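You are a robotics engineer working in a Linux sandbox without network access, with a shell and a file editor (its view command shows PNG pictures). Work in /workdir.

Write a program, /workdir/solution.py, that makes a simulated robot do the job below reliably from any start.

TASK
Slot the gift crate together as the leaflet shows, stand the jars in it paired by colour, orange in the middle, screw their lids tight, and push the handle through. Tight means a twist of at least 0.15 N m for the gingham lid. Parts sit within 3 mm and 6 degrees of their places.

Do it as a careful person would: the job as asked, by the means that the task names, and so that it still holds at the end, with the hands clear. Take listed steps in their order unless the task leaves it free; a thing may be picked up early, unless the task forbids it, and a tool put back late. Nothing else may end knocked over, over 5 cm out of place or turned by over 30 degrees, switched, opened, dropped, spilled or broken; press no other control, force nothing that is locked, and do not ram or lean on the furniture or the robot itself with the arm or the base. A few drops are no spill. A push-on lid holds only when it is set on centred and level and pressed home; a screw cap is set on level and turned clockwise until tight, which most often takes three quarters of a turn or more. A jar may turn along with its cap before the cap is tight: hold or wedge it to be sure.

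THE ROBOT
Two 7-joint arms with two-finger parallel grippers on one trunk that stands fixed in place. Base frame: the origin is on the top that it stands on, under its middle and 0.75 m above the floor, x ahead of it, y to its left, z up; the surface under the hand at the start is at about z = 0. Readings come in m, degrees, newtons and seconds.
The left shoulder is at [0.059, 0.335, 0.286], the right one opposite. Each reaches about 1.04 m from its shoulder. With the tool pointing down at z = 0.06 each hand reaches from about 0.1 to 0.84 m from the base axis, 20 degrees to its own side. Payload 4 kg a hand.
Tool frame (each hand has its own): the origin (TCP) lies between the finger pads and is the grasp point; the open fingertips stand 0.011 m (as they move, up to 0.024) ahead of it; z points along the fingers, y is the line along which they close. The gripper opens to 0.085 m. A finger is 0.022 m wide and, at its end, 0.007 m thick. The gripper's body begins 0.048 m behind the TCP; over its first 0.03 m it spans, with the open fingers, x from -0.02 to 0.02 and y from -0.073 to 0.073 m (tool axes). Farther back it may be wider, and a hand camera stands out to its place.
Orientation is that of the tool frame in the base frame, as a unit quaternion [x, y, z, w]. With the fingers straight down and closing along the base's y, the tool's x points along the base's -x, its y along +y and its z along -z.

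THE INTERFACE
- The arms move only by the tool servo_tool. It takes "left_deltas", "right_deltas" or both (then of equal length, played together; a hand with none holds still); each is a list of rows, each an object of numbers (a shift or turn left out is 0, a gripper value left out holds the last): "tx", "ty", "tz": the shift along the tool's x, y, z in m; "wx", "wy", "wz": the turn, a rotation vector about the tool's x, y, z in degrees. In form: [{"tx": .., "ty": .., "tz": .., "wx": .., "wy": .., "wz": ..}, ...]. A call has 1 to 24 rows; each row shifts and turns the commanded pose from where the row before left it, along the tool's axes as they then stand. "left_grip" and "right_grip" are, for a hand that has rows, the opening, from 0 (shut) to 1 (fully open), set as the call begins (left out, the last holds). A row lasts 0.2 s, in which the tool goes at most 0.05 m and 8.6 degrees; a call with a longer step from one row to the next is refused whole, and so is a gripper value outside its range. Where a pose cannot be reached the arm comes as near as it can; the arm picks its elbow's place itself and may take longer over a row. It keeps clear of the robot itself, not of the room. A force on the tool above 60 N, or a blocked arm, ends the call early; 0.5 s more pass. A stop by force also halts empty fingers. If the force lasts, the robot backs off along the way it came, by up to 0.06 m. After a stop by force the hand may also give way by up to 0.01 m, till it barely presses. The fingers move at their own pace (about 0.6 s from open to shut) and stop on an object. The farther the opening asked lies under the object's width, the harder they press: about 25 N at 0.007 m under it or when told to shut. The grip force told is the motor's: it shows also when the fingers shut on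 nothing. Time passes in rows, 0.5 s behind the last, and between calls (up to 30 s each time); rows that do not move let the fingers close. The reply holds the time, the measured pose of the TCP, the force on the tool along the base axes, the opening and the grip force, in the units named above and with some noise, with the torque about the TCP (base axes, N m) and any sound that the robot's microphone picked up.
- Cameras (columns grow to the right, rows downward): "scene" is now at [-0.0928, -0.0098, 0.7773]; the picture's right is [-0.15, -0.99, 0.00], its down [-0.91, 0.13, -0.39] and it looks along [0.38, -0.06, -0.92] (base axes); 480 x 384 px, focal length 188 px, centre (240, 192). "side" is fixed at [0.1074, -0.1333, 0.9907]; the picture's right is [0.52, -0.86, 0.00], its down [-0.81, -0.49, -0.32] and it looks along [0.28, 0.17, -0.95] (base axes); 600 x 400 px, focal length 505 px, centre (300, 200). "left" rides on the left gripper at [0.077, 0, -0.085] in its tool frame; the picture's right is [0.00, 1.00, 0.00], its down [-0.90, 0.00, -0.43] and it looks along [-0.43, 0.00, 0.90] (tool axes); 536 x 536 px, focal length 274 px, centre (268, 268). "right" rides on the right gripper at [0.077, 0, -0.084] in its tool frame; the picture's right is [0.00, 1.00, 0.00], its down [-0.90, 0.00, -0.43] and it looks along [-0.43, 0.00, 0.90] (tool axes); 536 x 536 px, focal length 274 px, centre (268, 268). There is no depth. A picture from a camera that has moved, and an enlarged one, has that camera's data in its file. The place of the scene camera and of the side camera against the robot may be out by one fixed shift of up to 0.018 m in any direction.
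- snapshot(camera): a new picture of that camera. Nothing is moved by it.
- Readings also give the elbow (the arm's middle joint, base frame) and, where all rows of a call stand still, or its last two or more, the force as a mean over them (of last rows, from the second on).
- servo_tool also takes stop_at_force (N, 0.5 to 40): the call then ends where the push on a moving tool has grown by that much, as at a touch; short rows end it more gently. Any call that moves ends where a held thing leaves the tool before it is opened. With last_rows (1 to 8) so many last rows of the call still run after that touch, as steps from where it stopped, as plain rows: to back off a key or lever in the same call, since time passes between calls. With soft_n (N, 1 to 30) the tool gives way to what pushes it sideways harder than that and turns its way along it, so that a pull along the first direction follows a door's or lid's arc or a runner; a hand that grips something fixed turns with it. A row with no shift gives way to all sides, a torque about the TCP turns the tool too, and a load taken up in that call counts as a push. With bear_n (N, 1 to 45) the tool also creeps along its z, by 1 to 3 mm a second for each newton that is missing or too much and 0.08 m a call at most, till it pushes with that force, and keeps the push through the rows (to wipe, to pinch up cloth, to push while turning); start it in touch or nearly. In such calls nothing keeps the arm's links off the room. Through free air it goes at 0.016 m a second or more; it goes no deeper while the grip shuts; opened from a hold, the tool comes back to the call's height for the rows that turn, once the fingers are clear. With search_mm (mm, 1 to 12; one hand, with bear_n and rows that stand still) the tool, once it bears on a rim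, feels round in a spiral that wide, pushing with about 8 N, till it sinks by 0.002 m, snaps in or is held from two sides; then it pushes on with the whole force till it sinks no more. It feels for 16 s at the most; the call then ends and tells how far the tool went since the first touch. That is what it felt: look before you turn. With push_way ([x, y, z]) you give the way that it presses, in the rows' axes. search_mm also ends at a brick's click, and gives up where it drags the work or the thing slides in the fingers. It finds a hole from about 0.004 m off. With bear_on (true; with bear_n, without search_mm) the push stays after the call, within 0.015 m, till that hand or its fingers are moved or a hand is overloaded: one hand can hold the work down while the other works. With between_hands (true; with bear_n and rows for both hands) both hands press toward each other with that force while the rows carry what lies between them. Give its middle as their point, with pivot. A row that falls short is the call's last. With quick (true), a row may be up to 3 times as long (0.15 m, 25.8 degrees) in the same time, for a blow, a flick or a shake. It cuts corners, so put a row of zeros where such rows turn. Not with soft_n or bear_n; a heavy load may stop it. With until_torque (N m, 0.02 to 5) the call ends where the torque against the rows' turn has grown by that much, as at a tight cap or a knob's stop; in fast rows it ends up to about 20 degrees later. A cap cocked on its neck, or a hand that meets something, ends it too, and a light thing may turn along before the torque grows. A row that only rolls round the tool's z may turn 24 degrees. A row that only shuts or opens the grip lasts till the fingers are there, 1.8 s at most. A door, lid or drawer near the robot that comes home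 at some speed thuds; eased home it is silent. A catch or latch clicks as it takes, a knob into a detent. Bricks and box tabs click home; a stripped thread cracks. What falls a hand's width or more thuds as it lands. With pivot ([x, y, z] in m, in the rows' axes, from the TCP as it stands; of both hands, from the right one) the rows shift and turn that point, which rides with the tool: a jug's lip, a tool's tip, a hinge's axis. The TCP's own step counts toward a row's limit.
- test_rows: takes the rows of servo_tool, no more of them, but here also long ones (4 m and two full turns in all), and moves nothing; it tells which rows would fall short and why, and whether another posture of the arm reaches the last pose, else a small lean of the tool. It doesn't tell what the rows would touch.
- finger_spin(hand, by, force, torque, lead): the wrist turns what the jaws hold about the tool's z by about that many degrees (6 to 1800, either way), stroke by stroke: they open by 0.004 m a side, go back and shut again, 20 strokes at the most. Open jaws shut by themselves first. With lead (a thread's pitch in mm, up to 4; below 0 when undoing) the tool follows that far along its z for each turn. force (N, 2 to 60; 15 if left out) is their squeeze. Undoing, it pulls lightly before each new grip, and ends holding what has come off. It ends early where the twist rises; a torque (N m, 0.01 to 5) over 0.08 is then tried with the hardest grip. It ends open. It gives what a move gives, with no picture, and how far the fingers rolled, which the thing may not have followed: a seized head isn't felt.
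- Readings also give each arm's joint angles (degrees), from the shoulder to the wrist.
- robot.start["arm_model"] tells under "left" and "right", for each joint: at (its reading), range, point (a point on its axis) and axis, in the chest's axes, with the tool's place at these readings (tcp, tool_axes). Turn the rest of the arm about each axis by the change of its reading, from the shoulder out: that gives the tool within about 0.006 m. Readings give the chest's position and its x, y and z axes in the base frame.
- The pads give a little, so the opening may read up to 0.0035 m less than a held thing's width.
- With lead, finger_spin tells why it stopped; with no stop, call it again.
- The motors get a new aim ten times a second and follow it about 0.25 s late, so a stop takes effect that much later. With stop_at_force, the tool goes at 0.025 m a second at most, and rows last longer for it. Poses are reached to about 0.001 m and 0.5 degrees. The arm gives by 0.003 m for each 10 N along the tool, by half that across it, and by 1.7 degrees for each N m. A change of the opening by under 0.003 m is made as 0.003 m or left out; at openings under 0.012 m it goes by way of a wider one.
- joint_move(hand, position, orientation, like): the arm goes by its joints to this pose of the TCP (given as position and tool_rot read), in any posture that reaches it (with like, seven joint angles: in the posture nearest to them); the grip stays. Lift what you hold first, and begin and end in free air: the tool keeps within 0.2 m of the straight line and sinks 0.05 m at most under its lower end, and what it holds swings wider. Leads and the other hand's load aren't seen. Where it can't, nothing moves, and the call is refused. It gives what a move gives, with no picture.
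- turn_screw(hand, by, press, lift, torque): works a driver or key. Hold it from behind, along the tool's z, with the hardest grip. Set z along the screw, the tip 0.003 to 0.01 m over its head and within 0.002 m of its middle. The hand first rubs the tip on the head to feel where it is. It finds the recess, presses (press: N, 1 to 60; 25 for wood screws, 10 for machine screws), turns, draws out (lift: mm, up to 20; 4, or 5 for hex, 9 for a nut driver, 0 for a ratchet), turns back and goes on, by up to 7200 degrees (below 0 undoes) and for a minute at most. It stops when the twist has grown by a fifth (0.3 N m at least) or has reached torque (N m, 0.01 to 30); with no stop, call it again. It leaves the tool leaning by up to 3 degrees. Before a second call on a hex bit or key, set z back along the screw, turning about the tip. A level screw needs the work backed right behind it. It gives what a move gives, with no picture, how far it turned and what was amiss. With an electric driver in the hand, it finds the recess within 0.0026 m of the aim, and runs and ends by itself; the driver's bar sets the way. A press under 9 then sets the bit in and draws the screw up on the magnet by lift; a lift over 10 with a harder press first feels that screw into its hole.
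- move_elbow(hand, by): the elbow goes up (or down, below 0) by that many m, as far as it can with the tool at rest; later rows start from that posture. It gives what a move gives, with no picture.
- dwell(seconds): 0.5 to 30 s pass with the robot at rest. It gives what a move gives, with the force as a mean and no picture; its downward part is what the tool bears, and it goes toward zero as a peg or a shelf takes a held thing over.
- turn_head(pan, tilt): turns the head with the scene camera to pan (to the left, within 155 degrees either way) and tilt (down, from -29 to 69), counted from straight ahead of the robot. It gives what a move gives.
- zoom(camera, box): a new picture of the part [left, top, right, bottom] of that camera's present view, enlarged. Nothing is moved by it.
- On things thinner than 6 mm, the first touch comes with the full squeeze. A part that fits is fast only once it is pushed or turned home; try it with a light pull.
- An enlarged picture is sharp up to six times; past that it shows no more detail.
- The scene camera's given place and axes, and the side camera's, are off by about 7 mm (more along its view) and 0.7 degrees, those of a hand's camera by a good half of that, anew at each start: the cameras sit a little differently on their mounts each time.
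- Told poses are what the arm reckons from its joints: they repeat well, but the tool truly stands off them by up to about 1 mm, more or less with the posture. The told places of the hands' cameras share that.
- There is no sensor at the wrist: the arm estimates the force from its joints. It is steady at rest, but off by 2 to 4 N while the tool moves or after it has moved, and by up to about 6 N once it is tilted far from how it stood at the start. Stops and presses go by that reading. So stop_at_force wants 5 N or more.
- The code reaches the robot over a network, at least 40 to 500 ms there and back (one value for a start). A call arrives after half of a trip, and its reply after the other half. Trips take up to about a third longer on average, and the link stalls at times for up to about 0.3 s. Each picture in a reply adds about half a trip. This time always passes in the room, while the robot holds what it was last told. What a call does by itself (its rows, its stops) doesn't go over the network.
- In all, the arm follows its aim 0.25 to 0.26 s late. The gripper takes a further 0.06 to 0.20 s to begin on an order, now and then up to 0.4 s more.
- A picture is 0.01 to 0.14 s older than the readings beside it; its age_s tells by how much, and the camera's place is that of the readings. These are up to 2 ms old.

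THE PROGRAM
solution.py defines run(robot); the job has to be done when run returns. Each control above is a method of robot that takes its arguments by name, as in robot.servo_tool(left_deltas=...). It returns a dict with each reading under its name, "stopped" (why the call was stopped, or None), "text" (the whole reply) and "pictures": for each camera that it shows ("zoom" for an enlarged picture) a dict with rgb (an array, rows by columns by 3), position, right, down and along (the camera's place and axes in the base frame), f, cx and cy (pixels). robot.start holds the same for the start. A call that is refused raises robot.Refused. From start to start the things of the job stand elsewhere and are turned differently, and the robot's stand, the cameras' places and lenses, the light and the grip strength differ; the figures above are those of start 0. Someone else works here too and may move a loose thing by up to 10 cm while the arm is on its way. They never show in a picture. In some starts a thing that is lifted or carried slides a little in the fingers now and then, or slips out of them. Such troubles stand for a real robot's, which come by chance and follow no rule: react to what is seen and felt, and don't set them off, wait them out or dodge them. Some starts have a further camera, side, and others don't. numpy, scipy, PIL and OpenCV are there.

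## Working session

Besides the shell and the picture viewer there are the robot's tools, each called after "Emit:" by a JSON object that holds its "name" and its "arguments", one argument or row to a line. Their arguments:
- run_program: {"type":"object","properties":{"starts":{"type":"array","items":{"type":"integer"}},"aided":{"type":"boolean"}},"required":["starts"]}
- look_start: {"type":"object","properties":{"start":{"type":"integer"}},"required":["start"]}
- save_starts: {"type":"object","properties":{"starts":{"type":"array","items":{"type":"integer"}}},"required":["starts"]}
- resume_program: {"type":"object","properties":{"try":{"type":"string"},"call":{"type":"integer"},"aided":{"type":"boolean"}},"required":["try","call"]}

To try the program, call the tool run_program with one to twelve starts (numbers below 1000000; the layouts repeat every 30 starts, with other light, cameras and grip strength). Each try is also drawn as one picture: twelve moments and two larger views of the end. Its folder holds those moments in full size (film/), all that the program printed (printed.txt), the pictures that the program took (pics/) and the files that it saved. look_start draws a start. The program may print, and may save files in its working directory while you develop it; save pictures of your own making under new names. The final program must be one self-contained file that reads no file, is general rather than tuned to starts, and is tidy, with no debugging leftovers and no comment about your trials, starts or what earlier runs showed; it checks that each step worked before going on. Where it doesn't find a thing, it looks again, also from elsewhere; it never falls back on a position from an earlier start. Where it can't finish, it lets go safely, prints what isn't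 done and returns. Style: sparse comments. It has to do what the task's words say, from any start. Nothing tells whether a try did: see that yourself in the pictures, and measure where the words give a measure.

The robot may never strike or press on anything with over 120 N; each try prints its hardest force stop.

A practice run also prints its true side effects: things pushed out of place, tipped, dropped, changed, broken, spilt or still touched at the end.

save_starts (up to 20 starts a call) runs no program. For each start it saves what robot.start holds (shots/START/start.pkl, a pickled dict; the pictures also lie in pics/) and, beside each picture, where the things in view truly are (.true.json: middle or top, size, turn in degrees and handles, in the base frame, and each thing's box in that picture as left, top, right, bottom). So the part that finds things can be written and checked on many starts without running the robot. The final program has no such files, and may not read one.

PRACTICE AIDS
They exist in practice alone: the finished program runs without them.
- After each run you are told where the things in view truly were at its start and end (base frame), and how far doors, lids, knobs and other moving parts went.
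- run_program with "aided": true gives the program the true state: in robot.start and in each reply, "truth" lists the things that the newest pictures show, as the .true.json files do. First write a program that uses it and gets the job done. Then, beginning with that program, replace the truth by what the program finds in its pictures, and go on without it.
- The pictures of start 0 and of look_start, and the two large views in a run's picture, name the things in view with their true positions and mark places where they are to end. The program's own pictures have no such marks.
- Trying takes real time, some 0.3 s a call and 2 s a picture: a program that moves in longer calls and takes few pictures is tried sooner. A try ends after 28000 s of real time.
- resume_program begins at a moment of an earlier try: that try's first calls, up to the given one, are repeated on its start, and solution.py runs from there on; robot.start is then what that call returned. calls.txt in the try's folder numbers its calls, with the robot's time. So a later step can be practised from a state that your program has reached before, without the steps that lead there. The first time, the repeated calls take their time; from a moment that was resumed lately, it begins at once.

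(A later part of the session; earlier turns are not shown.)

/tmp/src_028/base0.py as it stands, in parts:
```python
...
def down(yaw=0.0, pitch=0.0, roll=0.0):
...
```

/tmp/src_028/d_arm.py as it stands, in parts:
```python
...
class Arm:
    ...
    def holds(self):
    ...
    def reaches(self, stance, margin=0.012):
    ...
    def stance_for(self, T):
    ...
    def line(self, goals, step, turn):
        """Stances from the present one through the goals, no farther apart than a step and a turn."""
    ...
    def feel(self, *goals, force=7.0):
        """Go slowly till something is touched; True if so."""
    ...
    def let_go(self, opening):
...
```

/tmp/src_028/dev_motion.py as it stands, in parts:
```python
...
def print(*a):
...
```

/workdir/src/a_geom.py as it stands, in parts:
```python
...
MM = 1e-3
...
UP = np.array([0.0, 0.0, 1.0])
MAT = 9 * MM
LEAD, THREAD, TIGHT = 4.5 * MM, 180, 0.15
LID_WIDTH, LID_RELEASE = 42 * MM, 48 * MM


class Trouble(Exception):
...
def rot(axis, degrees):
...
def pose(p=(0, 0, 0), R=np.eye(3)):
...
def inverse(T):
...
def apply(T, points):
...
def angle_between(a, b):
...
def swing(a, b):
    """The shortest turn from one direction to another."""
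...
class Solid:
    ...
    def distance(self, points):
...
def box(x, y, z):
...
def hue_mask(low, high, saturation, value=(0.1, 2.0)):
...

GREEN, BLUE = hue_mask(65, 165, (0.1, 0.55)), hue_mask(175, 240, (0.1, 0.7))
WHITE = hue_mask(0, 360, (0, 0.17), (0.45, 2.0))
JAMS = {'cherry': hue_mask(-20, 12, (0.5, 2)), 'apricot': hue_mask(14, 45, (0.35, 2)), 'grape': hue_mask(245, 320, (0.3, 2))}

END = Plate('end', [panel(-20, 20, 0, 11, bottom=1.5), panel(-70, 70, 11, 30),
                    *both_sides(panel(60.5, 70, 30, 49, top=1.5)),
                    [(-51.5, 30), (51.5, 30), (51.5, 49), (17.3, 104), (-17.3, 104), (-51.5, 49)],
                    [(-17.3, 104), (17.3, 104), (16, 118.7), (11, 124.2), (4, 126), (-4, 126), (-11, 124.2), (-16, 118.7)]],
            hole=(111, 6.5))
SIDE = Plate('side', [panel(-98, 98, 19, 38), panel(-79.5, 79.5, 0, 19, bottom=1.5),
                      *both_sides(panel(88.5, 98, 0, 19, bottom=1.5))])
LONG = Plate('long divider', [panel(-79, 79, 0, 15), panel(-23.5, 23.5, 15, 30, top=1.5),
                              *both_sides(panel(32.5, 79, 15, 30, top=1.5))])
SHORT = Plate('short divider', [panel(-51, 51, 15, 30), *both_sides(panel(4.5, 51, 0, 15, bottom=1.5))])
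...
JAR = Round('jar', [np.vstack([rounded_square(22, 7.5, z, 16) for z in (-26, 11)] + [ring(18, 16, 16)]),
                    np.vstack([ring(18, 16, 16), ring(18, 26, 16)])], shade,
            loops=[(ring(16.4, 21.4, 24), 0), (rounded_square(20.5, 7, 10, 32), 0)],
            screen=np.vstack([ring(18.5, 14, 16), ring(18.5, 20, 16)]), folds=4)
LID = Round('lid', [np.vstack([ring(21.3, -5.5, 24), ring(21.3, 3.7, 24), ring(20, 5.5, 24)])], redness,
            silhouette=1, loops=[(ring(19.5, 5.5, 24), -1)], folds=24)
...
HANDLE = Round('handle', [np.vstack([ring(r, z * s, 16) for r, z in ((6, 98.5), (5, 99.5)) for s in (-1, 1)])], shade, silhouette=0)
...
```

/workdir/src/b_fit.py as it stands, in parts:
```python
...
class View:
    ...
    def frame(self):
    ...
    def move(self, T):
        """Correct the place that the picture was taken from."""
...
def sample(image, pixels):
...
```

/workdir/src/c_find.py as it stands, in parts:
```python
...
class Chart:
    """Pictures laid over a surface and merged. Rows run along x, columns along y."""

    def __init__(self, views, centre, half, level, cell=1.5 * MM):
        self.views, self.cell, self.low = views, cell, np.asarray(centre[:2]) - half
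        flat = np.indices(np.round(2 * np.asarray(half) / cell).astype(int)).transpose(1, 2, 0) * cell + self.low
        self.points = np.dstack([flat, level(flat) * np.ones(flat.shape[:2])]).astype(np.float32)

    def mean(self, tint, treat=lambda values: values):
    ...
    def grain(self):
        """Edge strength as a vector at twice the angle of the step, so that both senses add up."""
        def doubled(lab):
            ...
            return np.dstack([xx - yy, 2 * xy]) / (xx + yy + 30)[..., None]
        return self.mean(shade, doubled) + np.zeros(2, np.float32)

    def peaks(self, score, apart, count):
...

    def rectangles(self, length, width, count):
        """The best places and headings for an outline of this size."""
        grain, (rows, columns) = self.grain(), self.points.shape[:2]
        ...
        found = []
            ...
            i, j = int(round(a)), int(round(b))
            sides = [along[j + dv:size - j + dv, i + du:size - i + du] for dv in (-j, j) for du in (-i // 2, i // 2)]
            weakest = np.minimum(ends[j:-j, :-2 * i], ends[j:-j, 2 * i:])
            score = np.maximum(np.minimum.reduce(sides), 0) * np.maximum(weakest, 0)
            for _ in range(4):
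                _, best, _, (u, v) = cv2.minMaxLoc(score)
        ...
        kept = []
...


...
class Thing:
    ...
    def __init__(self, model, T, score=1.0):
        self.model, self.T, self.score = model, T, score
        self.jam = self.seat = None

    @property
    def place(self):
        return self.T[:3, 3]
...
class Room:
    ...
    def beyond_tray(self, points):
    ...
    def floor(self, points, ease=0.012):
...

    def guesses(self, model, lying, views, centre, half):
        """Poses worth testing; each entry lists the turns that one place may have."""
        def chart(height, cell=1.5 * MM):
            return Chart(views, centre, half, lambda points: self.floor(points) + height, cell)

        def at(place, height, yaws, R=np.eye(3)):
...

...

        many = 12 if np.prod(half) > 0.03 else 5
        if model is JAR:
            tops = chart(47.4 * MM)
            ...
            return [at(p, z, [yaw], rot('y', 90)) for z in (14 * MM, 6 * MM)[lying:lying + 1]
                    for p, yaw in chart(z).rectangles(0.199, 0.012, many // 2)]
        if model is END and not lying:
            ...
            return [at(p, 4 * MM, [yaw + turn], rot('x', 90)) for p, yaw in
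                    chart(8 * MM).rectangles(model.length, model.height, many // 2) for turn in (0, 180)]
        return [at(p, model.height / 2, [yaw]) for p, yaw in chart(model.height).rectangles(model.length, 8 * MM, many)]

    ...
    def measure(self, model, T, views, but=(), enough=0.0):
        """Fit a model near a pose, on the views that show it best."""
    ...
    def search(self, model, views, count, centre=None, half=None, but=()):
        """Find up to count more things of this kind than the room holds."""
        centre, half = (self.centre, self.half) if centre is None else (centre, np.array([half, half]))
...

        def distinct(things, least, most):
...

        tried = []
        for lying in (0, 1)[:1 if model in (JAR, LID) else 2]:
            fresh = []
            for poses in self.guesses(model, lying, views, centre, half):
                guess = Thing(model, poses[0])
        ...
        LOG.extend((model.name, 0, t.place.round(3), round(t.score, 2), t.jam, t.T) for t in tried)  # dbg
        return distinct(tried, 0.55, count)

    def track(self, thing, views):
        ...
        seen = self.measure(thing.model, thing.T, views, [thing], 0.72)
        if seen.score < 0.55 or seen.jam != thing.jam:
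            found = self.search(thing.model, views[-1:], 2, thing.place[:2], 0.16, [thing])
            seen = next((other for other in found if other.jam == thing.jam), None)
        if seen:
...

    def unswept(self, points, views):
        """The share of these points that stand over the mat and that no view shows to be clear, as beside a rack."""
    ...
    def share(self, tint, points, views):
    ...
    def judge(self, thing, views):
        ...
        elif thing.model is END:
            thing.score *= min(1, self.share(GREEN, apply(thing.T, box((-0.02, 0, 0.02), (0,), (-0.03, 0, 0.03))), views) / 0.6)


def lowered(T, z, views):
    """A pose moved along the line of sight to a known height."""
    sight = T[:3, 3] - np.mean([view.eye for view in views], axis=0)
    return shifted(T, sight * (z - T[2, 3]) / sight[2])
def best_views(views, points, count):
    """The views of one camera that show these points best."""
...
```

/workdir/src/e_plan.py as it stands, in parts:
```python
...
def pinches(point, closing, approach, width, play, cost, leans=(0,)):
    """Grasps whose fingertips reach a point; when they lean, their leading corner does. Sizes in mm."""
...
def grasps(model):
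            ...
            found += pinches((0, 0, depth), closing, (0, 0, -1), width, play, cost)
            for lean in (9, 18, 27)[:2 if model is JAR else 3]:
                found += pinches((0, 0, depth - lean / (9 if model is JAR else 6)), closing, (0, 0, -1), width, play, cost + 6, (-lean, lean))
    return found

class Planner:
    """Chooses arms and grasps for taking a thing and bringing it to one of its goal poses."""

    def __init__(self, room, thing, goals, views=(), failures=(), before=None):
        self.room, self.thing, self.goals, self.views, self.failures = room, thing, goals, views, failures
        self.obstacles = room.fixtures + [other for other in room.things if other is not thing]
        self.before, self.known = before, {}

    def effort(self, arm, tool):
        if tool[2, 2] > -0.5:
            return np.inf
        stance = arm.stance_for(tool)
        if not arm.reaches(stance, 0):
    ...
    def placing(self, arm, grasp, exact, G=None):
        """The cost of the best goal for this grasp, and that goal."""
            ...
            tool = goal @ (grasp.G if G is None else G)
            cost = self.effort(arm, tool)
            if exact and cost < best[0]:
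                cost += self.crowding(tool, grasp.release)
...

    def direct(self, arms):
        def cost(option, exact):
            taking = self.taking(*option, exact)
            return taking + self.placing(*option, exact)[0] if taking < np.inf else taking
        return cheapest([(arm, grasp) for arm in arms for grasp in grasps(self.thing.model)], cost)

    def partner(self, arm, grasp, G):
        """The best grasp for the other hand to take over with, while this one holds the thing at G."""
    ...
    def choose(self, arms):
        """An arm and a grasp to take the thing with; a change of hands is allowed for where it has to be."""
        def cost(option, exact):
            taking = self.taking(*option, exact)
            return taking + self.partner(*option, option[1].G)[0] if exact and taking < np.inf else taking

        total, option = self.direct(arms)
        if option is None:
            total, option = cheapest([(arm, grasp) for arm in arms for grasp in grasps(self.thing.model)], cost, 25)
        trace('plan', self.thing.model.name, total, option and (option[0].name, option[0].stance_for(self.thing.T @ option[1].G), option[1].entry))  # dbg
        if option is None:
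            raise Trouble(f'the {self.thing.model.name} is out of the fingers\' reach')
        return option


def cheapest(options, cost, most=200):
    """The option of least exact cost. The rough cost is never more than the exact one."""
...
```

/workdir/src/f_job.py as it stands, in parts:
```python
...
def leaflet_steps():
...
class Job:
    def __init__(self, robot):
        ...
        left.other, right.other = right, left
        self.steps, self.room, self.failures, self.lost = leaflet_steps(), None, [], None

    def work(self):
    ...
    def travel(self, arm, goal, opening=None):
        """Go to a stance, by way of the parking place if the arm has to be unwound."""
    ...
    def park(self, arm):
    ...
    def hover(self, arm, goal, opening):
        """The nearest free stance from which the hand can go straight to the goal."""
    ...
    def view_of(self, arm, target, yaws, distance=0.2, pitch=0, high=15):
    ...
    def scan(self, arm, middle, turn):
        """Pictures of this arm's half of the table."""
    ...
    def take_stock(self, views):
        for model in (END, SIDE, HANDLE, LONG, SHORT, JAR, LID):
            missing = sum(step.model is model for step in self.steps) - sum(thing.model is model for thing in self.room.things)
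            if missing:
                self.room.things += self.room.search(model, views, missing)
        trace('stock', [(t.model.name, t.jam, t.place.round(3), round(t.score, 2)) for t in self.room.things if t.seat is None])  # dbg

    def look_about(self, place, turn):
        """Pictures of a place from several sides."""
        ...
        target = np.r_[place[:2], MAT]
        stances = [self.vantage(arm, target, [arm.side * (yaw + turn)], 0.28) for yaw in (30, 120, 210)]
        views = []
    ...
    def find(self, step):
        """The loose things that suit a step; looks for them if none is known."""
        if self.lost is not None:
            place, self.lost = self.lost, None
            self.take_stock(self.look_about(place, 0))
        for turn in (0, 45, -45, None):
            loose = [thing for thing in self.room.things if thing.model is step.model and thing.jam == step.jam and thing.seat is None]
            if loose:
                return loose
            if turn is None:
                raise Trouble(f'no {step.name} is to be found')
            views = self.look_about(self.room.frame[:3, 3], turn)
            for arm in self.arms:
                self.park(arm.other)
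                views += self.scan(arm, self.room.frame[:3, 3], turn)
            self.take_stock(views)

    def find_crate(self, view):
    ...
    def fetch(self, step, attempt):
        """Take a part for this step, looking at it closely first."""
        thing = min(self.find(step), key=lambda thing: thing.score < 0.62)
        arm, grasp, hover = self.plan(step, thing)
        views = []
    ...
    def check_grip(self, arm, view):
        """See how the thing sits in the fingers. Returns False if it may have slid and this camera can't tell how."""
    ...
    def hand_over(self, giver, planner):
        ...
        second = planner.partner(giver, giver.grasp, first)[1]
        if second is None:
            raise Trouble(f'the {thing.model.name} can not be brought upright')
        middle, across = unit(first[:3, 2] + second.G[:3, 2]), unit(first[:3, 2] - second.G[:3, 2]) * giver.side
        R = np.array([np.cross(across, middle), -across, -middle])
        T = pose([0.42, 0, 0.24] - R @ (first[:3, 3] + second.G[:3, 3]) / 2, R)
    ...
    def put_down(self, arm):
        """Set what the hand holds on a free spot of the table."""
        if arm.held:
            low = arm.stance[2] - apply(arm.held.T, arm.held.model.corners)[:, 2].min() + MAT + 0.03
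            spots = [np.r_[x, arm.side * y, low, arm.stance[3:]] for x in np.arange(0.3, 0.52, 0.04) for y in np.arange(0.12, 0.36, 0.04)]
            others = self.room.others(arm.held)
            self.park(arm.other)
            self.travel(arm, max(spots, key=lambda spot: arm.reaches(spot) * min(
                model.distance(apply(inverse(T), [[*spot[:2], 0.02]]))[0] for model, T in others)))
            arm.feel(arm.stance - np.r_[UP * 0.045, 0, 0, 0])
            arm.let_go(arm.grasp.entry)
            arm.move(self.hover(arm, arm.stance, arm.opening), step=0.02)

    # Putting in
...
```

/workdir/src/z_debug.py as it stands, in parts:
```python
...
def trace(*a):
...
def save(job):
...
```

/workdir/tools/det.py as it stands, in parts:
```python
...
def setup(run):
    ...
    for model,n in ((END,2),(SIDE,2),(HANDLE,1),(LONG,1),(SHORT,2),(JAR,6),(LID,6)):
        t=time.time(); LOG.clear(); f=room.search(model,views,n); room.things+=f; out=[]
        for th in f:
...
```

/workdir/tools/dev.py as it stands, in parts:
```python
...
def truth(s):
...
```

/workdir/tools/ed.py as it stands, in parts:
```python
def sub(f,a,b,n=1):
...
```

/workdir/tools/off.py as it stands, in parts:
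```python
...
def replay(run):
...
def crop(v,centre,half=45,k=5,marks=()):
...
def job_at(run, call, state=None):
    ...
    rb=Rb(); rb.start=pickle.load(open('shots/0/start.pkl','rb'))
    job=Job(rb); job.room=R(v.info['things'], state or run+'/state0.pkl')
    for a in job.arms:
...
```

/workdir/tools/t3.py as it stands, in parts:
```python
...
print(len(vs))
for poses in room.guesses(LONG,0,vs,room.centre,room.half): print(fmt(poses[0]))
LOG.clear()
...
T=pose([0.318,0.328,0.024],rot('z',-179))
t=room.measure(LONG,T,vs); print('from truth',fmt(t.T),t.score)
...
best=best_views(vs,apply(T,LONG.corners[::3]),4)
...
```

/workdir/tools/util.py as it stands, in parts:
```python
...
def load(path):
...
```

View /workdir/v/m.png

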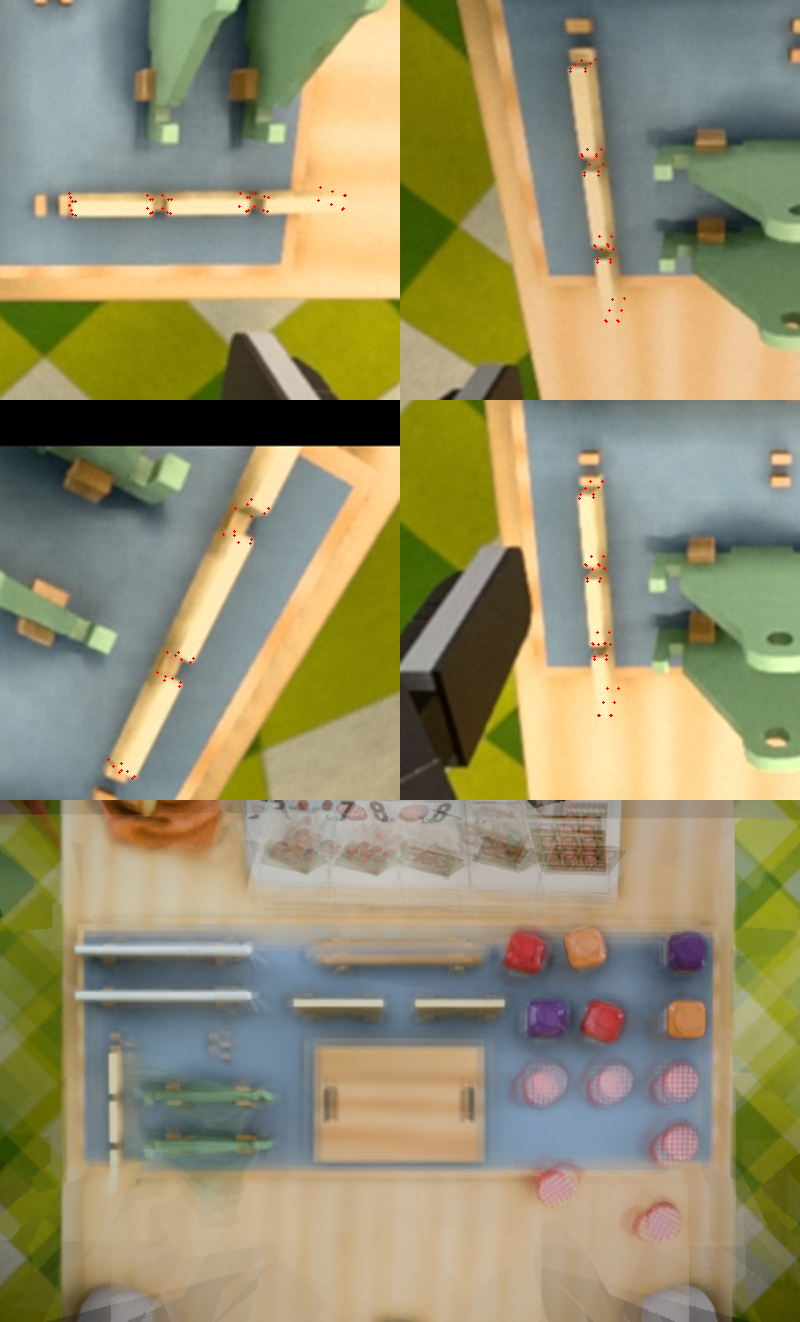

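```bash
cd /workdir && rm -rf /tmp/src_031 && cp -r src /tmp/src_031 && cat > tools/e1.py <<'EOF'
import sys; sys.path.insert(0,'tools')
from ed import sub
sub('c_find.py', '''    def rectangles(self, length, width, count):
        """The best places and headings for an outline of this size."""''', '''    def rectangles(self, length, width, count, whole=True):
        """The best places and headings for an outline of this size, or for one half of it."""''')
sub('c_find.py', '''            sides = [along[j + dv:size - j + dv, i + du:size - i + du] for dv in (-j, j) for du in (-i // 2, i // 2)]
            weakest = np.minimum(ends[j:-j, :-2 * i], ends[j:-j, 2 * i:])
            score = np.maximum(np.minimum.reduce(sides), 0) * np.maximum(weakest, 0)
            for _ in range(4):''', '''            sides = np.maximum([np.minimum(along[:-2 * j, i + k:size - i + k], along[2 * j:, i + k:size - i + k]) for k in (-i // 2, i // 2)], 0)
            tips = np.maximum([ends[j:-j, :-2 * i], ends[j:-j, 2 * i:]], 0)
            score = sides.min(0) * tips.min(0) if whole else (sides * tips).max(0)
            for _ in range(4 if whole else 12):''')
sub('c_find.py', '''    def guesses(self, model, lying, views, centre, half):''', '''    def guesses(self, model, lying, whole, views, centre, half):''')
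sub('c_find.py', '''        many = 12 if np.prod(half) > 0.03 else 5
''', '''        many = (12 if np.prod(half) > 0.03 else 5) * (1 if whole else 3)
''')
sub('c_find.py', '''chart(z).rectangles(0.199, 0.012, many // 2)]''', '''chart(z).rectangles(0.199, 0.012, many // 2, whole)]''')
sub('c_find.py', '''chart(8 * MM).rectangles(model.length, model.height, many // 2) for''', '''chart(8 * MM).rectangles(model.length, model.height, many // 2, whole) for''')
sub('c_find.py', '''chart(model.height).rectangles(model.length, 8 * MM, many)]''', '''chart(model.height).rectangles(model.length, 8 * MM, many, whole)]''')
sub('c_find.py', '''        """Find up to count more things of this kind than the room holds."""''', '''        """Look for so many more things of this kind than the room holds. Returns the best fits, with some doubtful ones."""''')
sub('c_find.py', '''        for lying in (0, 1)[:1 if model in (JAR, LID) else 2]:
            fresh = []
            for poses in self.guesses(model, lying, views, centre, half):''', '''        for lying, whole in ((0, True), (1, True), (0, False), (1, False))[:{JAR: 1, LID: 1, END: 2}.get(model, 4)]:
            fresh = []
            for poses in self.guesses(model, lying, whole, views, centre, half):''')
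sub('c_find.py', '''        return distinct(tried, 0.55, count)
''', '''        return distinct(tried, 0.3, count + 2)
''')
sub('c_find.py', '''        if seen.score < 0.55 or seen.jam != thing.jam:
            found = self.search(thing.model, views[-1:], 2, thing.place[:2], 0.16, [thing])
            seen = next((other for other in found if other.jam == thing.jam), None)''', '''        if seen.score < SURE or seen.jam != thing.jam:
            found = self.search(thing.model, views[-1:], 2, thing.place[:2], 0.16, [thing])
            seen = next((other for other in found if other.score > SURE and other.jam == thing.jam), None)''')
sub('c_find.py', '''        self.jam = self.seat = None

''', '''        self.jam = self.seat = None
        self.tries = 0

''')
sub('a_geom.py', '''LID_WIDTH, LID_RELEASE = 42 * MM, 48 * MM
''', '''LID_WIDTH, LID_RELEASE = 42 * MM, 48 * MM
SURE = 0.55
''')
sub('f_job.py', '''        for model in (END, SIDE, HANDLE, LONG, SHORT, JAR, LID):
            missing = sum(step.model is model for step in self.steps) - sum(thing.model is model for thing in self.room.things)
            if missing:
                self.room.things += self.room.search(model, views, missing)
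''', '''        """Add the things that the room lacks, and return doubtful finds. A part of a long plate can pass for a shorter one."""
        kinds, doubts = [END, SIDE, HANDLE, LONG, SHORT, JAR, LID], []
        for rank, model in enumerate(kinds):
            missing = sum(step.model is model for step in self.steps) - sum(thing.model is model for thing in self.room.things)
            if missing:
                shorter = [thing for thing in self.room.things if thing.seat is None and thing.model in kinds[rank + 1:5]]
                found = self.room.search(model, views, missing, but=shorter)
                sure = [thing for thing in found[:missing] if thing.score > SURE]
                doubts += found[len(sure):]
                self.room.things = [thing for thing in self.room.things if thing not in shorter or not any(map(thing.overlaps, sure))] + sure
''')
sub('f_job.py', '''round(t.score, 2)) for t in self.room.things if t.seat is None])  # dbg
''', '''round(t.score, 2)) for t in self.room.things if t.seat is None])  # dbg
        return doubts
''')
sub('f_job.py', '''        if self.lost is not None:
            place, self.lost = self.lost, None
            self.take_stock(self.look_about(place, 0))
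        for turn in (0, 45, -45, None):
            loose = [thing for thing in self.room.things if thing.model is step.model and thing.jam == step.jam and thing.seat is None]
            if loose:
                return loose
            if turn is None:
                raise Trouble(f'no {step.name} is to be found')
            views = self.look_about(self.room.frame[:3, 3], turn)
            for arm in self.arms:
                self.park(arm.other)
                views += self.scan(arm, self.room.frame[:3, 3], turn)
            self.take_stock(views)
''', '''        def suited(things):
            return [thing for thing in things if thing.model is step.model and thing.jam == step.jam and thing.seat is None]

        if self.lost is not None:
            place, self.lost = self.lost, None
            self.take_stock(self.look_about(place, 0))
        if not suited(self.room.things):
            turn, self.searches = (0, 45, -45, 20)[self.searches % 4], self.searches + 1
            views = self.look_about(self.room.frame[:3, 3], turn)
            for arm in self.arms:
                self.park(arm.other)
                views += self.scan(arm, self.room.frame[:3, 3], turn)
            for doubt in suited(self.take_stock(views)):
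                if not suited(self.room.things):
                    self.take_stock(self.look_about(doubt.place, turn, 0.21))
        if not suited(self.room.things):
            raise Trouble(f'no {step.name} is to be found')
        return suited(self.room.things)
''')
sub('f_job.py', '''    def look_about(self, place, turn):''', '''    def look_about(self, place, turn, distance=0.28):''')
sub('f_job.py', '''[arm.side * (yaw + turn)], 0.28) for''', '''[arm.side * (yaw + turn)], distance) for''')
sub('f_job.py', '''        self.steps, self.room, self.failures, self.lost = leaflet_steps(), None, [], None
''', '''        self.steps, self.room, self.failures, self.lost, self.searches = leaflet_steps(), None, [], None, 0
''')
sub('f_job.py', '''        thing = min(self.find(step), key=lambda thing: thing.score < 0.62)
''', '''        thing = min(self.find(step), key=lambda thing: thing.tries + (thing.score < 0.62))
        thing.tries += 1
''')
# regrip
sub('e_plan.py', '''            for lean in (9, 18, 27)[:2 if model is JAR else 3]:
                found += pinches((0, 0, depth - lean / (9 if model is JAR else 6)), closing, (0, 0, -1), width, play, cost + 6, (-lean, lean))
''', '''            for lean in (9, 18, 27, 38, 50):
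                lower = min(lean / 9, 2) if model is JAR else min(lean / 6, 4.5)
                found += pinches((0, 0, depth - lower), closing, (0, 0, -1), width, play, cost + 6, (-lean, lean))
''')
sub('e_plan.py', '''    def __init__(self, room, thing, goals, views=(), failures=(), before=None):
        self.room, self.thing, self.goals, self.views, self.failures = room, thing, goals, views, failures
        self.obstacles = room.fixtures + [other for other in room.things if other is not thing]
        self.before, self.known = before, {}

    def effort(self, arm, tool):
        if tool[2, 2] > -0.5:
            return np.inf
''', '''    def __init__(self, room, thing, goals, views=(), failures=(), before=None, steepest=None):
        self.room, self.thing, self.goals, self.views, self.failures = room, thing, goals, views, failures
        self.obstacles = room.fixtures + [other for other in room.things if other is not thing]
        self.before, self.known, self.steepest = before, {}, steepest or (24 if thing.model is JAR else 35)

    def effort(self, arm, tool, steepest=60):
        if angle_between(tool[:3, 2], -UP) > steepest:
            return np.inf
''')
sub('e_plan.py', '''            cost = self.effort(arm, tool)
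            if exact and cost < best[0]:''', '''            cost = self.effort(arm, tool, self.steepest)
            if exact and cost < best[0]:''')
sub('e_plan.py', '''        """An arm and a grasp to take the thing with; a change of hands is allowed for where it has to be."""
        def cost(option, exact):
            taking = self.taking(*option, exact)
            return taking + self.partner(*option, option[1].G)[0] if exact and taking < np.inf else taking

        total, option = self.direct(arms)
        if option is None:
            total, option = cheapest([(arm, grasp) for arm in arms for grasp in grasps(self.thing.model)], cost, 25)
        trace('plan', self.thing.model.name, total, option and (option[0].name, option[0].stance_for(self.thing.T @ option[1].G), option[1].entry))  # dbg
        if option is None:
            raise Trouble(f'the {self.thing.model.name} is out of the fingers\\' reach')
        return option
''', '''        """An arm and a grasp to take the thing with: straight to its goal, else by a change of hands, else to set it down."""
        def direct(option, exact):
            cost = taken(option, exact)
            return cost + self.placing(*option, exact)[0] if cost < np.inf else cost

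        def handed(option, exact):
            cost = taken(option, exact)
            return cost + self.partner(*option, option[1].G)[0] if exact and cost < np.inf else cost

        def taken(option, exact):
            return self.taking(*option, exact)

        options = [(arm, grasp) for arm in arms for grasp in grasps(self.thing.model)]
        for cost, most in ((direct, 200), (handed, 25), (taken, 50)):
            if cost is not handed or self.thing.T[2, 2] < 0.7 or isinstance(self.thing.model, Plate):
                total, option = cheapest(options, cost, most)
                if option:
                    trace('plan', cost.__name__, self.thing.model.name, total, option[0].name, option[0].stance_for(self.thing.T @ option[1].G), option[1].entry)  # dbg
                    return option
        raise Trouble(f'the {self.thing.model.name} is out of the fingers\\' reach')
''')
sub('e_plan.py', '''    def direct(self, arms):
        def cost(option, exact):
            taking = self.taking(*option, exact)
            return taking + self.placing(*option, exact)[0] if taking < np.inf else taking
        return cheapest([(arm, grasp) for arm in arms for grasp in grasps(self.thing.model)], cost)

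''', '')
sub('f_job.py', '''        if second is None:
            raise Trouble(f'the {thing.model.name} can not be brought upright')
''', '''        if second is None:
            self.put_down(giver)
            raise Trouble(f'the {thing.model.name} was set down for a new grip')
''')
sub('f_job.py', '''        """Set what the hand holds on a free spot of the table."""
        if arm.held:
            low = arm.stance[2] - apply(arm.held.T, arm.held.model.corners)[:, 2].min() + MAT + 0.03
            spots = [np.r_[x, arm.side * y, low, arm.stance[3:]] for x in np.arange(0.3, 0.52, 0.04) for y in np.arange(0.12, 0.36, 0.04)]
            others = self.room.others(arm.held)
            self.park(arm.other)
            self.travel(arm, max(spots, key=lambda spot: arm.reaches(spot) * min(
                model.distance(apply(inverse(T), [[*spot[:2], 0.02]]))[0] for model, T in others)))
            arm.feel(arm.stance - np.r_[UP * 0.045, 0, 0, 0])
            arm.let_go(arm.grasp.entry)
            arm.move(self.hover(arm, arm.stance, arm.opening), step=0.02)
''', '''        """Set what the hand holds on a bare part of the mat, on the face that is lowest."""
        thing = arm.held
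        if thing is None:
            return
        self.park(arm.other)
        middle = self.room.frame[:3, 3] + [0.06, 0.22 * arm.side, MAT]
        views = [self.view_of(arm, middle, arm.side * (yaw + np.array([0, 30, -30])), 0.32) for yaw in (60, 150)]
        self.check_grip(arm, views[-1])
        goals = self.room.resting_places(thing, views, middle)
        goal = Planner(self.room, thing, goals, steepest=60).placing(arm, arm.grasp, True, inverse(arm.in_hand))[1]
        if goal is None:
            raise Trouble(f'no room to set the {thing.model.name} down')
        stance = arm.stance_for(goal @ inverse(arm.in_hand))
        self.travel(arm, stance + np.r_[UP * 0.03, 0, 0, 0])
        arm.feel(stance - np.r_[UP * 0.002, 0, 0, 0], force=5.5)
        arm.let_go(arm.grasp.entry)
        arm.move(self.hover(arm, arm.stance, arm.opening), step=0.02)
''')
sub('c_find.py', '''    def unswept(self, points, views):''', '''    def resting_places(self, thing, views, middle):
        """Level poses for a thing where these views show most bare mat round it."""
        k = np.argmax(np.abs(thing.T[2, :3]))
        R = swing(thing.T[:3, k] * np.sign(thing.T[2, k]), UP) @ thing.T[:3, :3]
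        chart = Chart(views, middle, (0.16, 0.18), lambda _: MAT, 3 * MM)
        bare = cv2.distanceTransform(np.pad(chart.mean(BLUE)[..., 0] > 0.3, 1).astype(np.uint8), cv2.DIST_L2, 3)[1:-1, 1:-1] * chart.cell
        poses = [pose(place - UP * (thing.model.corners @ R[2]).min(), rot('z', yaw) @ R)
                 for place in chart.peaks(bare, 0.03, 5) for yaw in range(0, 360, 30)]
        room = [sample(bare, (apply(T, thing.model.skin)[:, :2] - chart.low)[:, ::-1] / chart.cell).min() for T in poses]
        return [T for T, space in zip(poses, room) if space >= 0.6 * max(room)]

    def unswept(self, points, views):''')
EOF
python3 tools/e1.py && python3 tools/build.py dev && sed -i 's/room.guesses(LONG,0,vs/room.guesses(LONG,0,False,vs/; /^ch=Chart/,$d' tools/t3.py && time python3 tools/t3.py | tail -22
```

```text
2235 lines
[527.7 288.1  24. ] y106.61
[501.4 282.7  24. ] y91.38
[463.7 248.9  24. ] y89.21
[319.1 341.4  24. ] y169.71
[505.4 307.8  24. ] y78.33
[319.  312.9  24. ] y10.88
[477.3 287.7  24. ] y108.79
[207.1 331.6  15. ] y176.24
[517.7 249.7  24. ] y89.21
[450.  287.2  24. ] y69.63
[380.2 368.9  23.7] y171.89
[469.6 -43.3  24. ] y78.33
[513.6 285.8  24. ] y80.50
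[ 532.3 -368.3   23.2] y163.18
[('[317.6 332.   24.4] y0.75', np.float64(0.7651428599454837)), ('[453.9 -42.   24. ] y89.73', np.float64(0.5712225795199797)), ('[660.4 288.4  14.4] y74.38', np.float64(0.32756027927050824))]
('long divider', 0, array([ 0.452, -0.062,  0.027]), np.float64(0.36))
('long divider', 0, array([0.66 , 0.288, 0.014]), np.float64(0.33))
('long divider', 0, array([0.657, 0.28 , 0.005]), np.float64(0.31))
('long divider', 0, array([0.339, 0.337, 0.014]), np.float64(0.32))
('long divider', 0, array([0.318, 0.332, 0.024]), np.float64(0.77))
('long divider', 0, array([ 0.454, -0.042,  0.024]), np.float64(0.57))
from truth [317.5 329.   24. ] y-179.24 0.6325198238839912
real	0m22.277s
user	0m21.898s
sys	0m0.500s
```

```bash
cd /workdir && cat > tools/t3.py <<'EOF'
from off import *
WOOD=hue_mask(15,55,(0.17,2))
for s in (0,2,3,5,6,8,9,11,13):
    run=f'runs/031_start{s}'
    st=pickle.load(open(run+'/state0.pkl','rb'))
    vs=[v for v in replay(run) if v.call<=st['calls']]
    room=R(st['room'],run+'/state0.pkl'); out=[]
    for t in room.things:
        if t.model in (SIDE,LONG,SHORT):
            b=best_views(vs,apply(t.T,t.model.corners[::3]),4)
            pts=apply(t.T,box(np.linspace(-0.46,0.46,12)*t.model.length,(0,),(0,)))
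            out.append('%s %.2f B%.2f W%.2f O%.2f'%(t.model.name[:2],t.score,*[room.share(m,pts,b) for m in (BLUE,WHITE,WOOD)]))
    print(s,' | '.join(out))
EOF
python3 tools/t3.py
```

```text
0 si 0.91 B0.00 W0.69 O0.15 | si 0.85 B0.02 W0.81 O0.09 | lo 0.73 B0.00 W0.00 O0.79 | sh 0.90 B0.00 W0.23 O0.77 | sh 0.83 B0.00 W0.00 O1.00
2 si 0.91 B0.00 W0.73 O0.25 | si 0.88 B0.00 W0.76 O0.24 | lo 0.91 B0.00 W0.00 O1.00 | sh 0.90 B0.00 W0.00 O1.00 | sh 0.79 B0.00 W0.00 O1.00
3 si 0.90 B0.00 W0.55 O0.24 | si 0.83 B0.00 W0.76 O0.24 | lo 0.89 B0.00 W0.00 O1.00 | sh 0.89 B0.00 W0.00 O1.00 | sh 0.77 B0.00 W0.17 O0.83
5 si 0.92 B0.00 W0.72 O0.18 | si 0.85 B0.00 W0.77 O0.22 | lo 0.91 B0.00 W0.13 O0.87 | sh 0.88 B0.00 W0.00 O1.00 | sh 0.88 B0.00 W0.08 O0.92
6 si 0.87 B0.07 W0.66 O0.11 | si 0.79 B0.48 W0.59 O0.14 | lo 0.86 B0.00 W0.36 O0.55 | sh 0.90 B0.00 W0.45 O0.55 | sh 0.81 B0.00 W0.00 O1.00
8 si 0.87 B0.00 W0.82 O0.17 | si 0.78 B0.00 W0.77 O0.23 | lo 0.87 B0.00 W0.31 O0.69 | sh 0.88 B0.00 W0.00 O1.00 | sh 0.84 B0.00 W0.00 O1.00
9 si 0.90 B0.00 W0.65 O0.35 | si 0.86 B0.00 W0.76 O0.24 | lo 0.89 B0.00 W0.00 O1.00 | sh 0.89 B0.00 W0.00 O1.00 | sh 0.74 B0.00 W0.03 O0.97
11 si 0.85 B0.07 W0.83 O0.12 | si 0.81 B0.11 W0.90 O0.01 | sh 0.83 B0.00 W0.62 O0.38 | sh 0.75 B0.00 W0.00 O1.00
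13 si 0.90 B0.00 W0.81 O0.12 | si 0.89 B0.00 W0.78 O0.22 | lo 0.89 B0.00 W0.00 O1.00 | sh 0.86 B0.00 W0.00 O1.00 | sh 0.85 B0.00 W0.00 O1.00
```

```bash
cd /workdir && cat > tools/e1.py <<'EOF'
import sys; sys.path.insert(0,'tools')
from ed import sub
sub('a_geom.py', '''GREEN, BLUE = hue_mask(65, 165, (0.1, 0.55)), hue_mask(175, 240, (0.1, 0.7))
''', '''GREEN, BLUE, FELT = hue_mask(65, 165, (0.1, 0.55)), hue_mask(175, 240, (0.1, 0.7)), hue_mask(175, 240, (0.2, 0.7))
''')
sub('c_find.py', '''(-0.03, 0, 0.03))), views) / 0.6)
''', '''(-0.03, 0, 0.03))), views) / 0.6)
        elif thing.model is not LID:
            length = np.diag(np.ptp(thing.model.corners, axis=0))[2 * (thing.model is HANDLE)]
            spine = apply(thing.T, np.outer(np.linspace(-0.46, 0.46, 16), length))
            thing.score *= np.clip(1.2 - 2.5 * self.share(FELT, spine, views), 0, 1)
''')
EOF
python3 tools/e1.py && python3 tools/build.py dev && sed -i 's/f=room.search(model,views,n); room.things+=f/f=[x for x in room.search(model,views,n)[:n] if x.score>0.55]; room.things+=f/' tools/det.py && cat tools/dev.py | head -12 && time bash tools/det10.sh | grep "==\|MISS\|!!\|divider\|side"
```

```text
2239 lines
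import sys, glob, json, pickle, os, re
sys.path.insert(0,'/workdir/tools')
import numpy as np, cv2
from util import load, save
from mont import mont
np.set_printoptions(precision=4, suppress=True, linewidth=170)
for f in sorted(glob.glob('/workdir/src/[a-c]_*.py')):
    exec(compile(open(f).read(), f, 'exec'))
def start_mount(run, hand):
    s=int(run.split('start')[-1].strip('/'))
    pic=load(f'{run}/pics/000_{hand}')
    d=pickle.load(open(f'/workdir/shots/{s%30}/start.pkl','rb'))
== 30
  side  0.87 | 0.84   best false None 2.4s
  long divider  0.65 t92   best false [ 0.569 -0.084  0.004] 0.52 18.2s
  short divider  0.90 | 0.82 t90   best false [0.668 0.286 0.012] 0.50 5.4s
== 31
  side  0.92 | 0.90   best false None 2.0s
  long divider  0.94   best false [0.67  0.262 0.015] 0.50 3.4s
  short divider  0.93 | 0.93   best false [0.667 0.286 0.015] 0.58 3.0s
== 37
  side  0.91 | 0.87   best false [ 0.543 -0.269  0.027] 0.43 4.2s
  long divider  0.90   best false [ 0.547 -0.306  0.019] 0.36 2.6s
  short divider  0.92 | 0.91   best false [0.649 0.268 0.02 ] 0.55 3.2s
== 42
  side  0.91 | 0.87   best false None 2.4s
  long divider  0.91   best false [0.662 0.289 0.023] 0.46 3.8s
  short divider  0.90 | 0.86 t90   best false [0.652 0.281 0.015] 0.56 7.6s
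== 43
  side  0.88 | 0.88   best false [ 0.546 -0.292  0.024] 0.43 3.9s
  long divider  0.90   best false [0.647 0.257 0.021] 0.38 4.0s
  short divider  0.78 t90 | 0.75 t90   best false [0.649 0.264 0.015] 0.49 5.1s
== 44
  side  0.92 | 0.91   best false [ 0.442 -0.287  0.025] 0.28 2.8s
  long divider  0.91   best false [0.561 0.259 0.019] 0.39 3.2s
  short divider  0.93 | 0.92   best false [0.548 0.262 0.015] 0.49 3.0s
== 45
  side  0.92 | 0.91   best false None 2.4s
  long divider  0.93   best false [0.671 0.257 0.015] 0.43 2.9s
  short divider  0.92 | 0.88 t7   best false [0.663 0.258 0.015] 0.48 3.2s
== 49
  side  0.90 | 0.88   best false [ 0.544 -0.263  0.026] 0.41 3.8s
  long divider  0.90   best false [0.538 0.384 0.019] 0.40 3.8s
  short divider  0.93 | 0.81 t77   best false [0.649 0.268 0.019] 0.57 6.8s
== 53
  side  0.85 | 0.82   best false None 5.2s
  long divider  0.85   best false [0.652 0.263 0.016] 0.34 3.2s
  short divider  0.93 | 0.55 t7 !!d292.9 y-86 T7 [0.453 0.317 0.016]   best false [0.655 0.281 0.016] 0.53 20.4s
== 57
  side  0.86 | 0.85   best false None 2.4s
  long divider  0.90   best false [ 0.541 -0.308  0.025] 0.45 3.9s
  short divider  0.88 | 0.80 t7   best false [0.666 0.284 0.013] 0.48 4.0s
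real	3m4.375s
user	5m55.383s
sys	0m7.256s
```

```bash
cd /workdir && cat > tools/t3.py <<'EOF'
from off import *
VIVID=hue_mask(0,360,(0.6,2))
for s in (30,31,49,53):
    views,room=det.setup(f'runs/012_start{s}')
    for x in truth(s):
        if 'divider' in x['name']:
            m=LONG if 'long' in x['name'] else SHORT
            T=pose(x['centre'],rot('z',x['yaw'])@rot('x',90 if x['tilt']>45 else 0))
            b=best_views(views,apply(T,m.corners[::3]),4)
            pts=apply(T,box(np.linspace(-0.46,0.46,12)*m.length,(0,),(0,)))
            print(s,x['name'],x['centre'],x['yaw'],x['tilt'],'vivid %.2f'%room.share(VIVID,pts,b), 'score %.2f'%room.measure(m,T,views).score)
    T=pose([0.667,0.28,0.015],rot('z',80)); pts=apply(T,box(np.linspace(-0.46,0.46,12)*0.1,(0,),(0,)))
    print('cloth %.2f'%room.share(VIVID,pts,best_views(views,pts,4)))
ch=Chart(views,room.centre,room.half+[0.05,0],lambda p:room.floor(p)+0.008); im=np.clip(ch.mean(lambda rgb: rgb),0,255).astype(np.uint8).copy()
Image.fromarray(cv2.resize(im[::-1,::-1],None,fx=1.6,fy=1.6)).save('v/m.png')
EOF
python3 tools/t3.py | grep -v ^left
```

```text
30 short divider [0.21, 0.05, 0.015] -120.0 0 vivid 0.00 score 0.81
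30 short divider [0.568, -0.056, 0.004] -87.0 90 vivid 0.04 score 0.56
30 long divider [0.224, 0.283, 0.009] -76.0 99 vivid 0.00 score 0.50
cloth 1.00
31 short divider [0.455, 0.07, 0.024] -90.0 0 vivid 0.27 score 0.93
31 short divider [0.455, -0.07, 0.024] -90.0 0 vivid 0.39 score 0.93
31 long divider [0.408, 0.27, 0.024] -90.0 0 vivid 0.09 score 0.92
cloth 1.00
49 short divider [0.565, 0.172, 0.008] 90.0 74 vivid 0.01 score 0.81
49 short divider [0.46, -0.056, 0.024] -131.0 0 vivid 0.00 score 0.94
49 long divider [0.408, 0.27, 0.024] -90.0 0 vivid 0.05 score 0.86
cloth 0.89
53 short divider [0.224, 0.134, 0.021] 159.0 7 vivid 0.24 score 0.73
53 short divider [0.455, -0.07, 0.024] -90.0 0 vivid 0.56 score 0.90
53 long divider [0.434, 0.232, 0.024] -88.0 0 vivid 0.05 score 0.85
cloth 0.99
```

View /workdir/v/m.png

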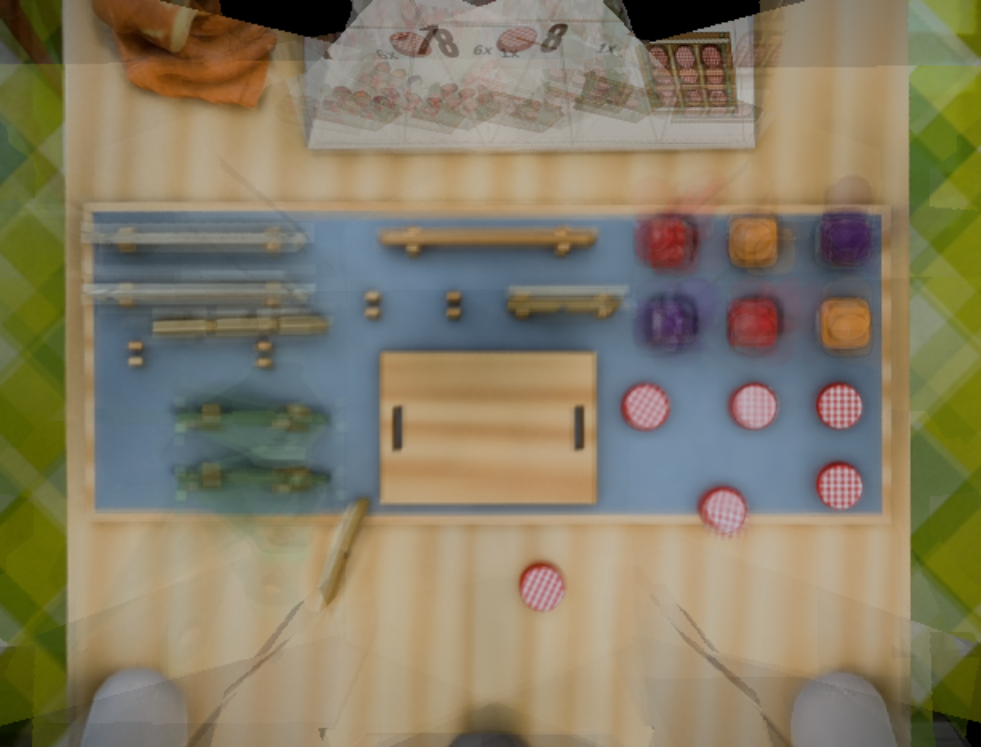

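```bash
cd /workdir && cat > tools/e1.py <<'EOF'
import sys; sys.path.insert(0,'tools')
from ed import sub
sub('a_geom.py', '''WHITE = hue_mask(0, 360, (0, 0.17), (0.45, 2.0))
''', '''WHITE, VIVID = hue_mask(0, 360, (0, 0.17), (0.45, 2.0)), hue_mask(0, 360, (0.6, 2))
''')
sub('c_find.py', '''            thing.score *= np.clip(1.2 - 2.5 * self.share(FELT, spine, views), 0, 1)
''', '''            thing.score *= np.clip(1.2 - 2.5 * self.share(FELT, spine, views), 0, 1)
            if isinstance(thing.model, Plate) and self.beyond_tray(thing.place) > 0.04:
                thing.score *= np.clip(3.8 - 4 * self.share(VIVID, spine, views), 0, 1)
''')
sub('c_find.py', '''    def __init__(self, views, centre, half, level, cell=1.5 * MM):
        self.views, self.cell, self.low = views, cell, np.asarray(centre[:2]) - half
''', '''    def __init__(self, views, centre, half, level, cell=1.5 * MM, known=()):
        self.views, self.cell, self.low, self.known = views, cell, np.asarray(centre[:2]) - half, known
''')
sub('c_find.py', '''        """Edge strength as a vector at twice the angle of the step, so that both senses add up."""''', '''        """Edge strength, away from known things, as a vector at twice the angle of the step, so that both senses add up."""''')
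sub('c_find.py', '''        return self.mean(shade, doubled) + np.zeros(2, np.float32)
''', '''
        grain = self.mean(shade, doubled) + np.zeros(2, np.float32)
        for thing in self.known:
            outline = cv2.convexHull(((apply(thing.T, thing.model.corners)[:, :2] - self.low) / self.cell)[:, ::-1].astype(np.int32))
            cv2.polylines(cv2.fillConvexPoly(grain, outline, 0), [outline], True, 0, int(0.012 / self.cell))
        return grain
''')
sub('c_find.py', '''    def guesses(self, model, lying, whole, views, centre, half):''', '''    def guesses(self, model, lying, whole, views, centre, half, known):''')
sub('c_find.py', '''self.floor(points) + height, cell)
''', '''self.floor(points) + height, cell, () if whole else known)
''')
sub('c_find.py', '''self.guesses(model, lying, whole, views, centre, half):''', '''self.guesses(model, lying, whole, views, centre, half, known + distinct(tried, 0.7, count)):''')
EOF
python3 tools/e1.py && python3 tools/build.py dev && time (python3 tools/det.py runs/012_start{53,31} > v/a.txt 2>&1 & python3 tools/det.py runs/012_start{30,49} > v/b.txt 2>&1; wait; cat v/a.txt v/b.txt | grep "==\|MISS\|!!\|divider\|Err\|File")
```

```text
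2246 lines
== 53
  long divider  0.85   best false [0.652 0.263 0.016] 0.34 3.7s
  short divider MISSING 0.90   best false [0.452 0.216 0.024] 0.47 20.0s
== 31
  long divider  0.94   best false [0.642 0.256 0.021] 0.42 4.3s
  short divider  0.93 | 0.93   best false None 2.1s
== 30
  long divider  0.65 t92   best false [ 0.569 -0.084  0.004] 0.52 19.8s
  short divider  0.90 | 0.82 t90   best false [0.299 0.238 0.019] 0.41 6.1s
== 49
  long divider  0.90   best false [0.538 0.384 0.019] 0.40 3.7s
  short divider  0.93 | 0.81 t77   best false [0.517 0.375 0.024] 0.41 7.2s
real	1m30.465s
user	2m53.032s
sys	0m3.174s
```

```bash
cd /workdir && cat > tools/t3.py <<'EOF'
from off import *
views,room=det.setup('runs/012_start53')
for model,n in ((END,2),(SIDE,2),(HANDLE,1),(LONG,1)):
    room.things+=room.search(model,views,n)[:n]
ch=Chart(views,room.centre,room.half,lambda p:room.floor(p)+0.03,known=room.things)
g=ch.grain(); print(np.linalg.norm(g,axis=2).max())
hsv=np.dstack([(np.degrees(np.arctan2(g[...,1],g[...,0]))%360)/2,np.full(g.shape[:2],255),np.clip(np.linalg.norm(g,axis=2)*400,0,255)]).astype(np.uint8)
im=cv2.cvtColor(hsv,cv2.COLOR_HSV2RGB)
c=ch.rectangles(SHORT.length,8*MM,36,False)
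for p,y in c:
    a,b=[((p+s*0.051*rot('z',y)[:2,0]-ch.low)/ch.cell)[::-1].astype(int) for s in (-1,1)]
    cv2.line(im,tuple(map(int,a)),tuple(map(int,b)),(255,255,255),1)
print([(p.round(3),round(y)) for p,y in c if np.hypot(p[0]-0.224,p[1]-0.134)<0.06])
T=pose([0.224,0.134,0.021],rot('z',159))
best=best_views(views,apply(T,SHORT.corners[::3]),4)
ims=[crop(v,T[:3,3],60,2) for v in best]
top=cv2.resize(im[::-1,::-1],(960,626))
Image.fromarray(np.vstack([top,np.hstack(ims)])).save('v/m.png')
EOF
python3 tools/t3.py | grep -v ^left
```

```text
0.94143456
[]
```

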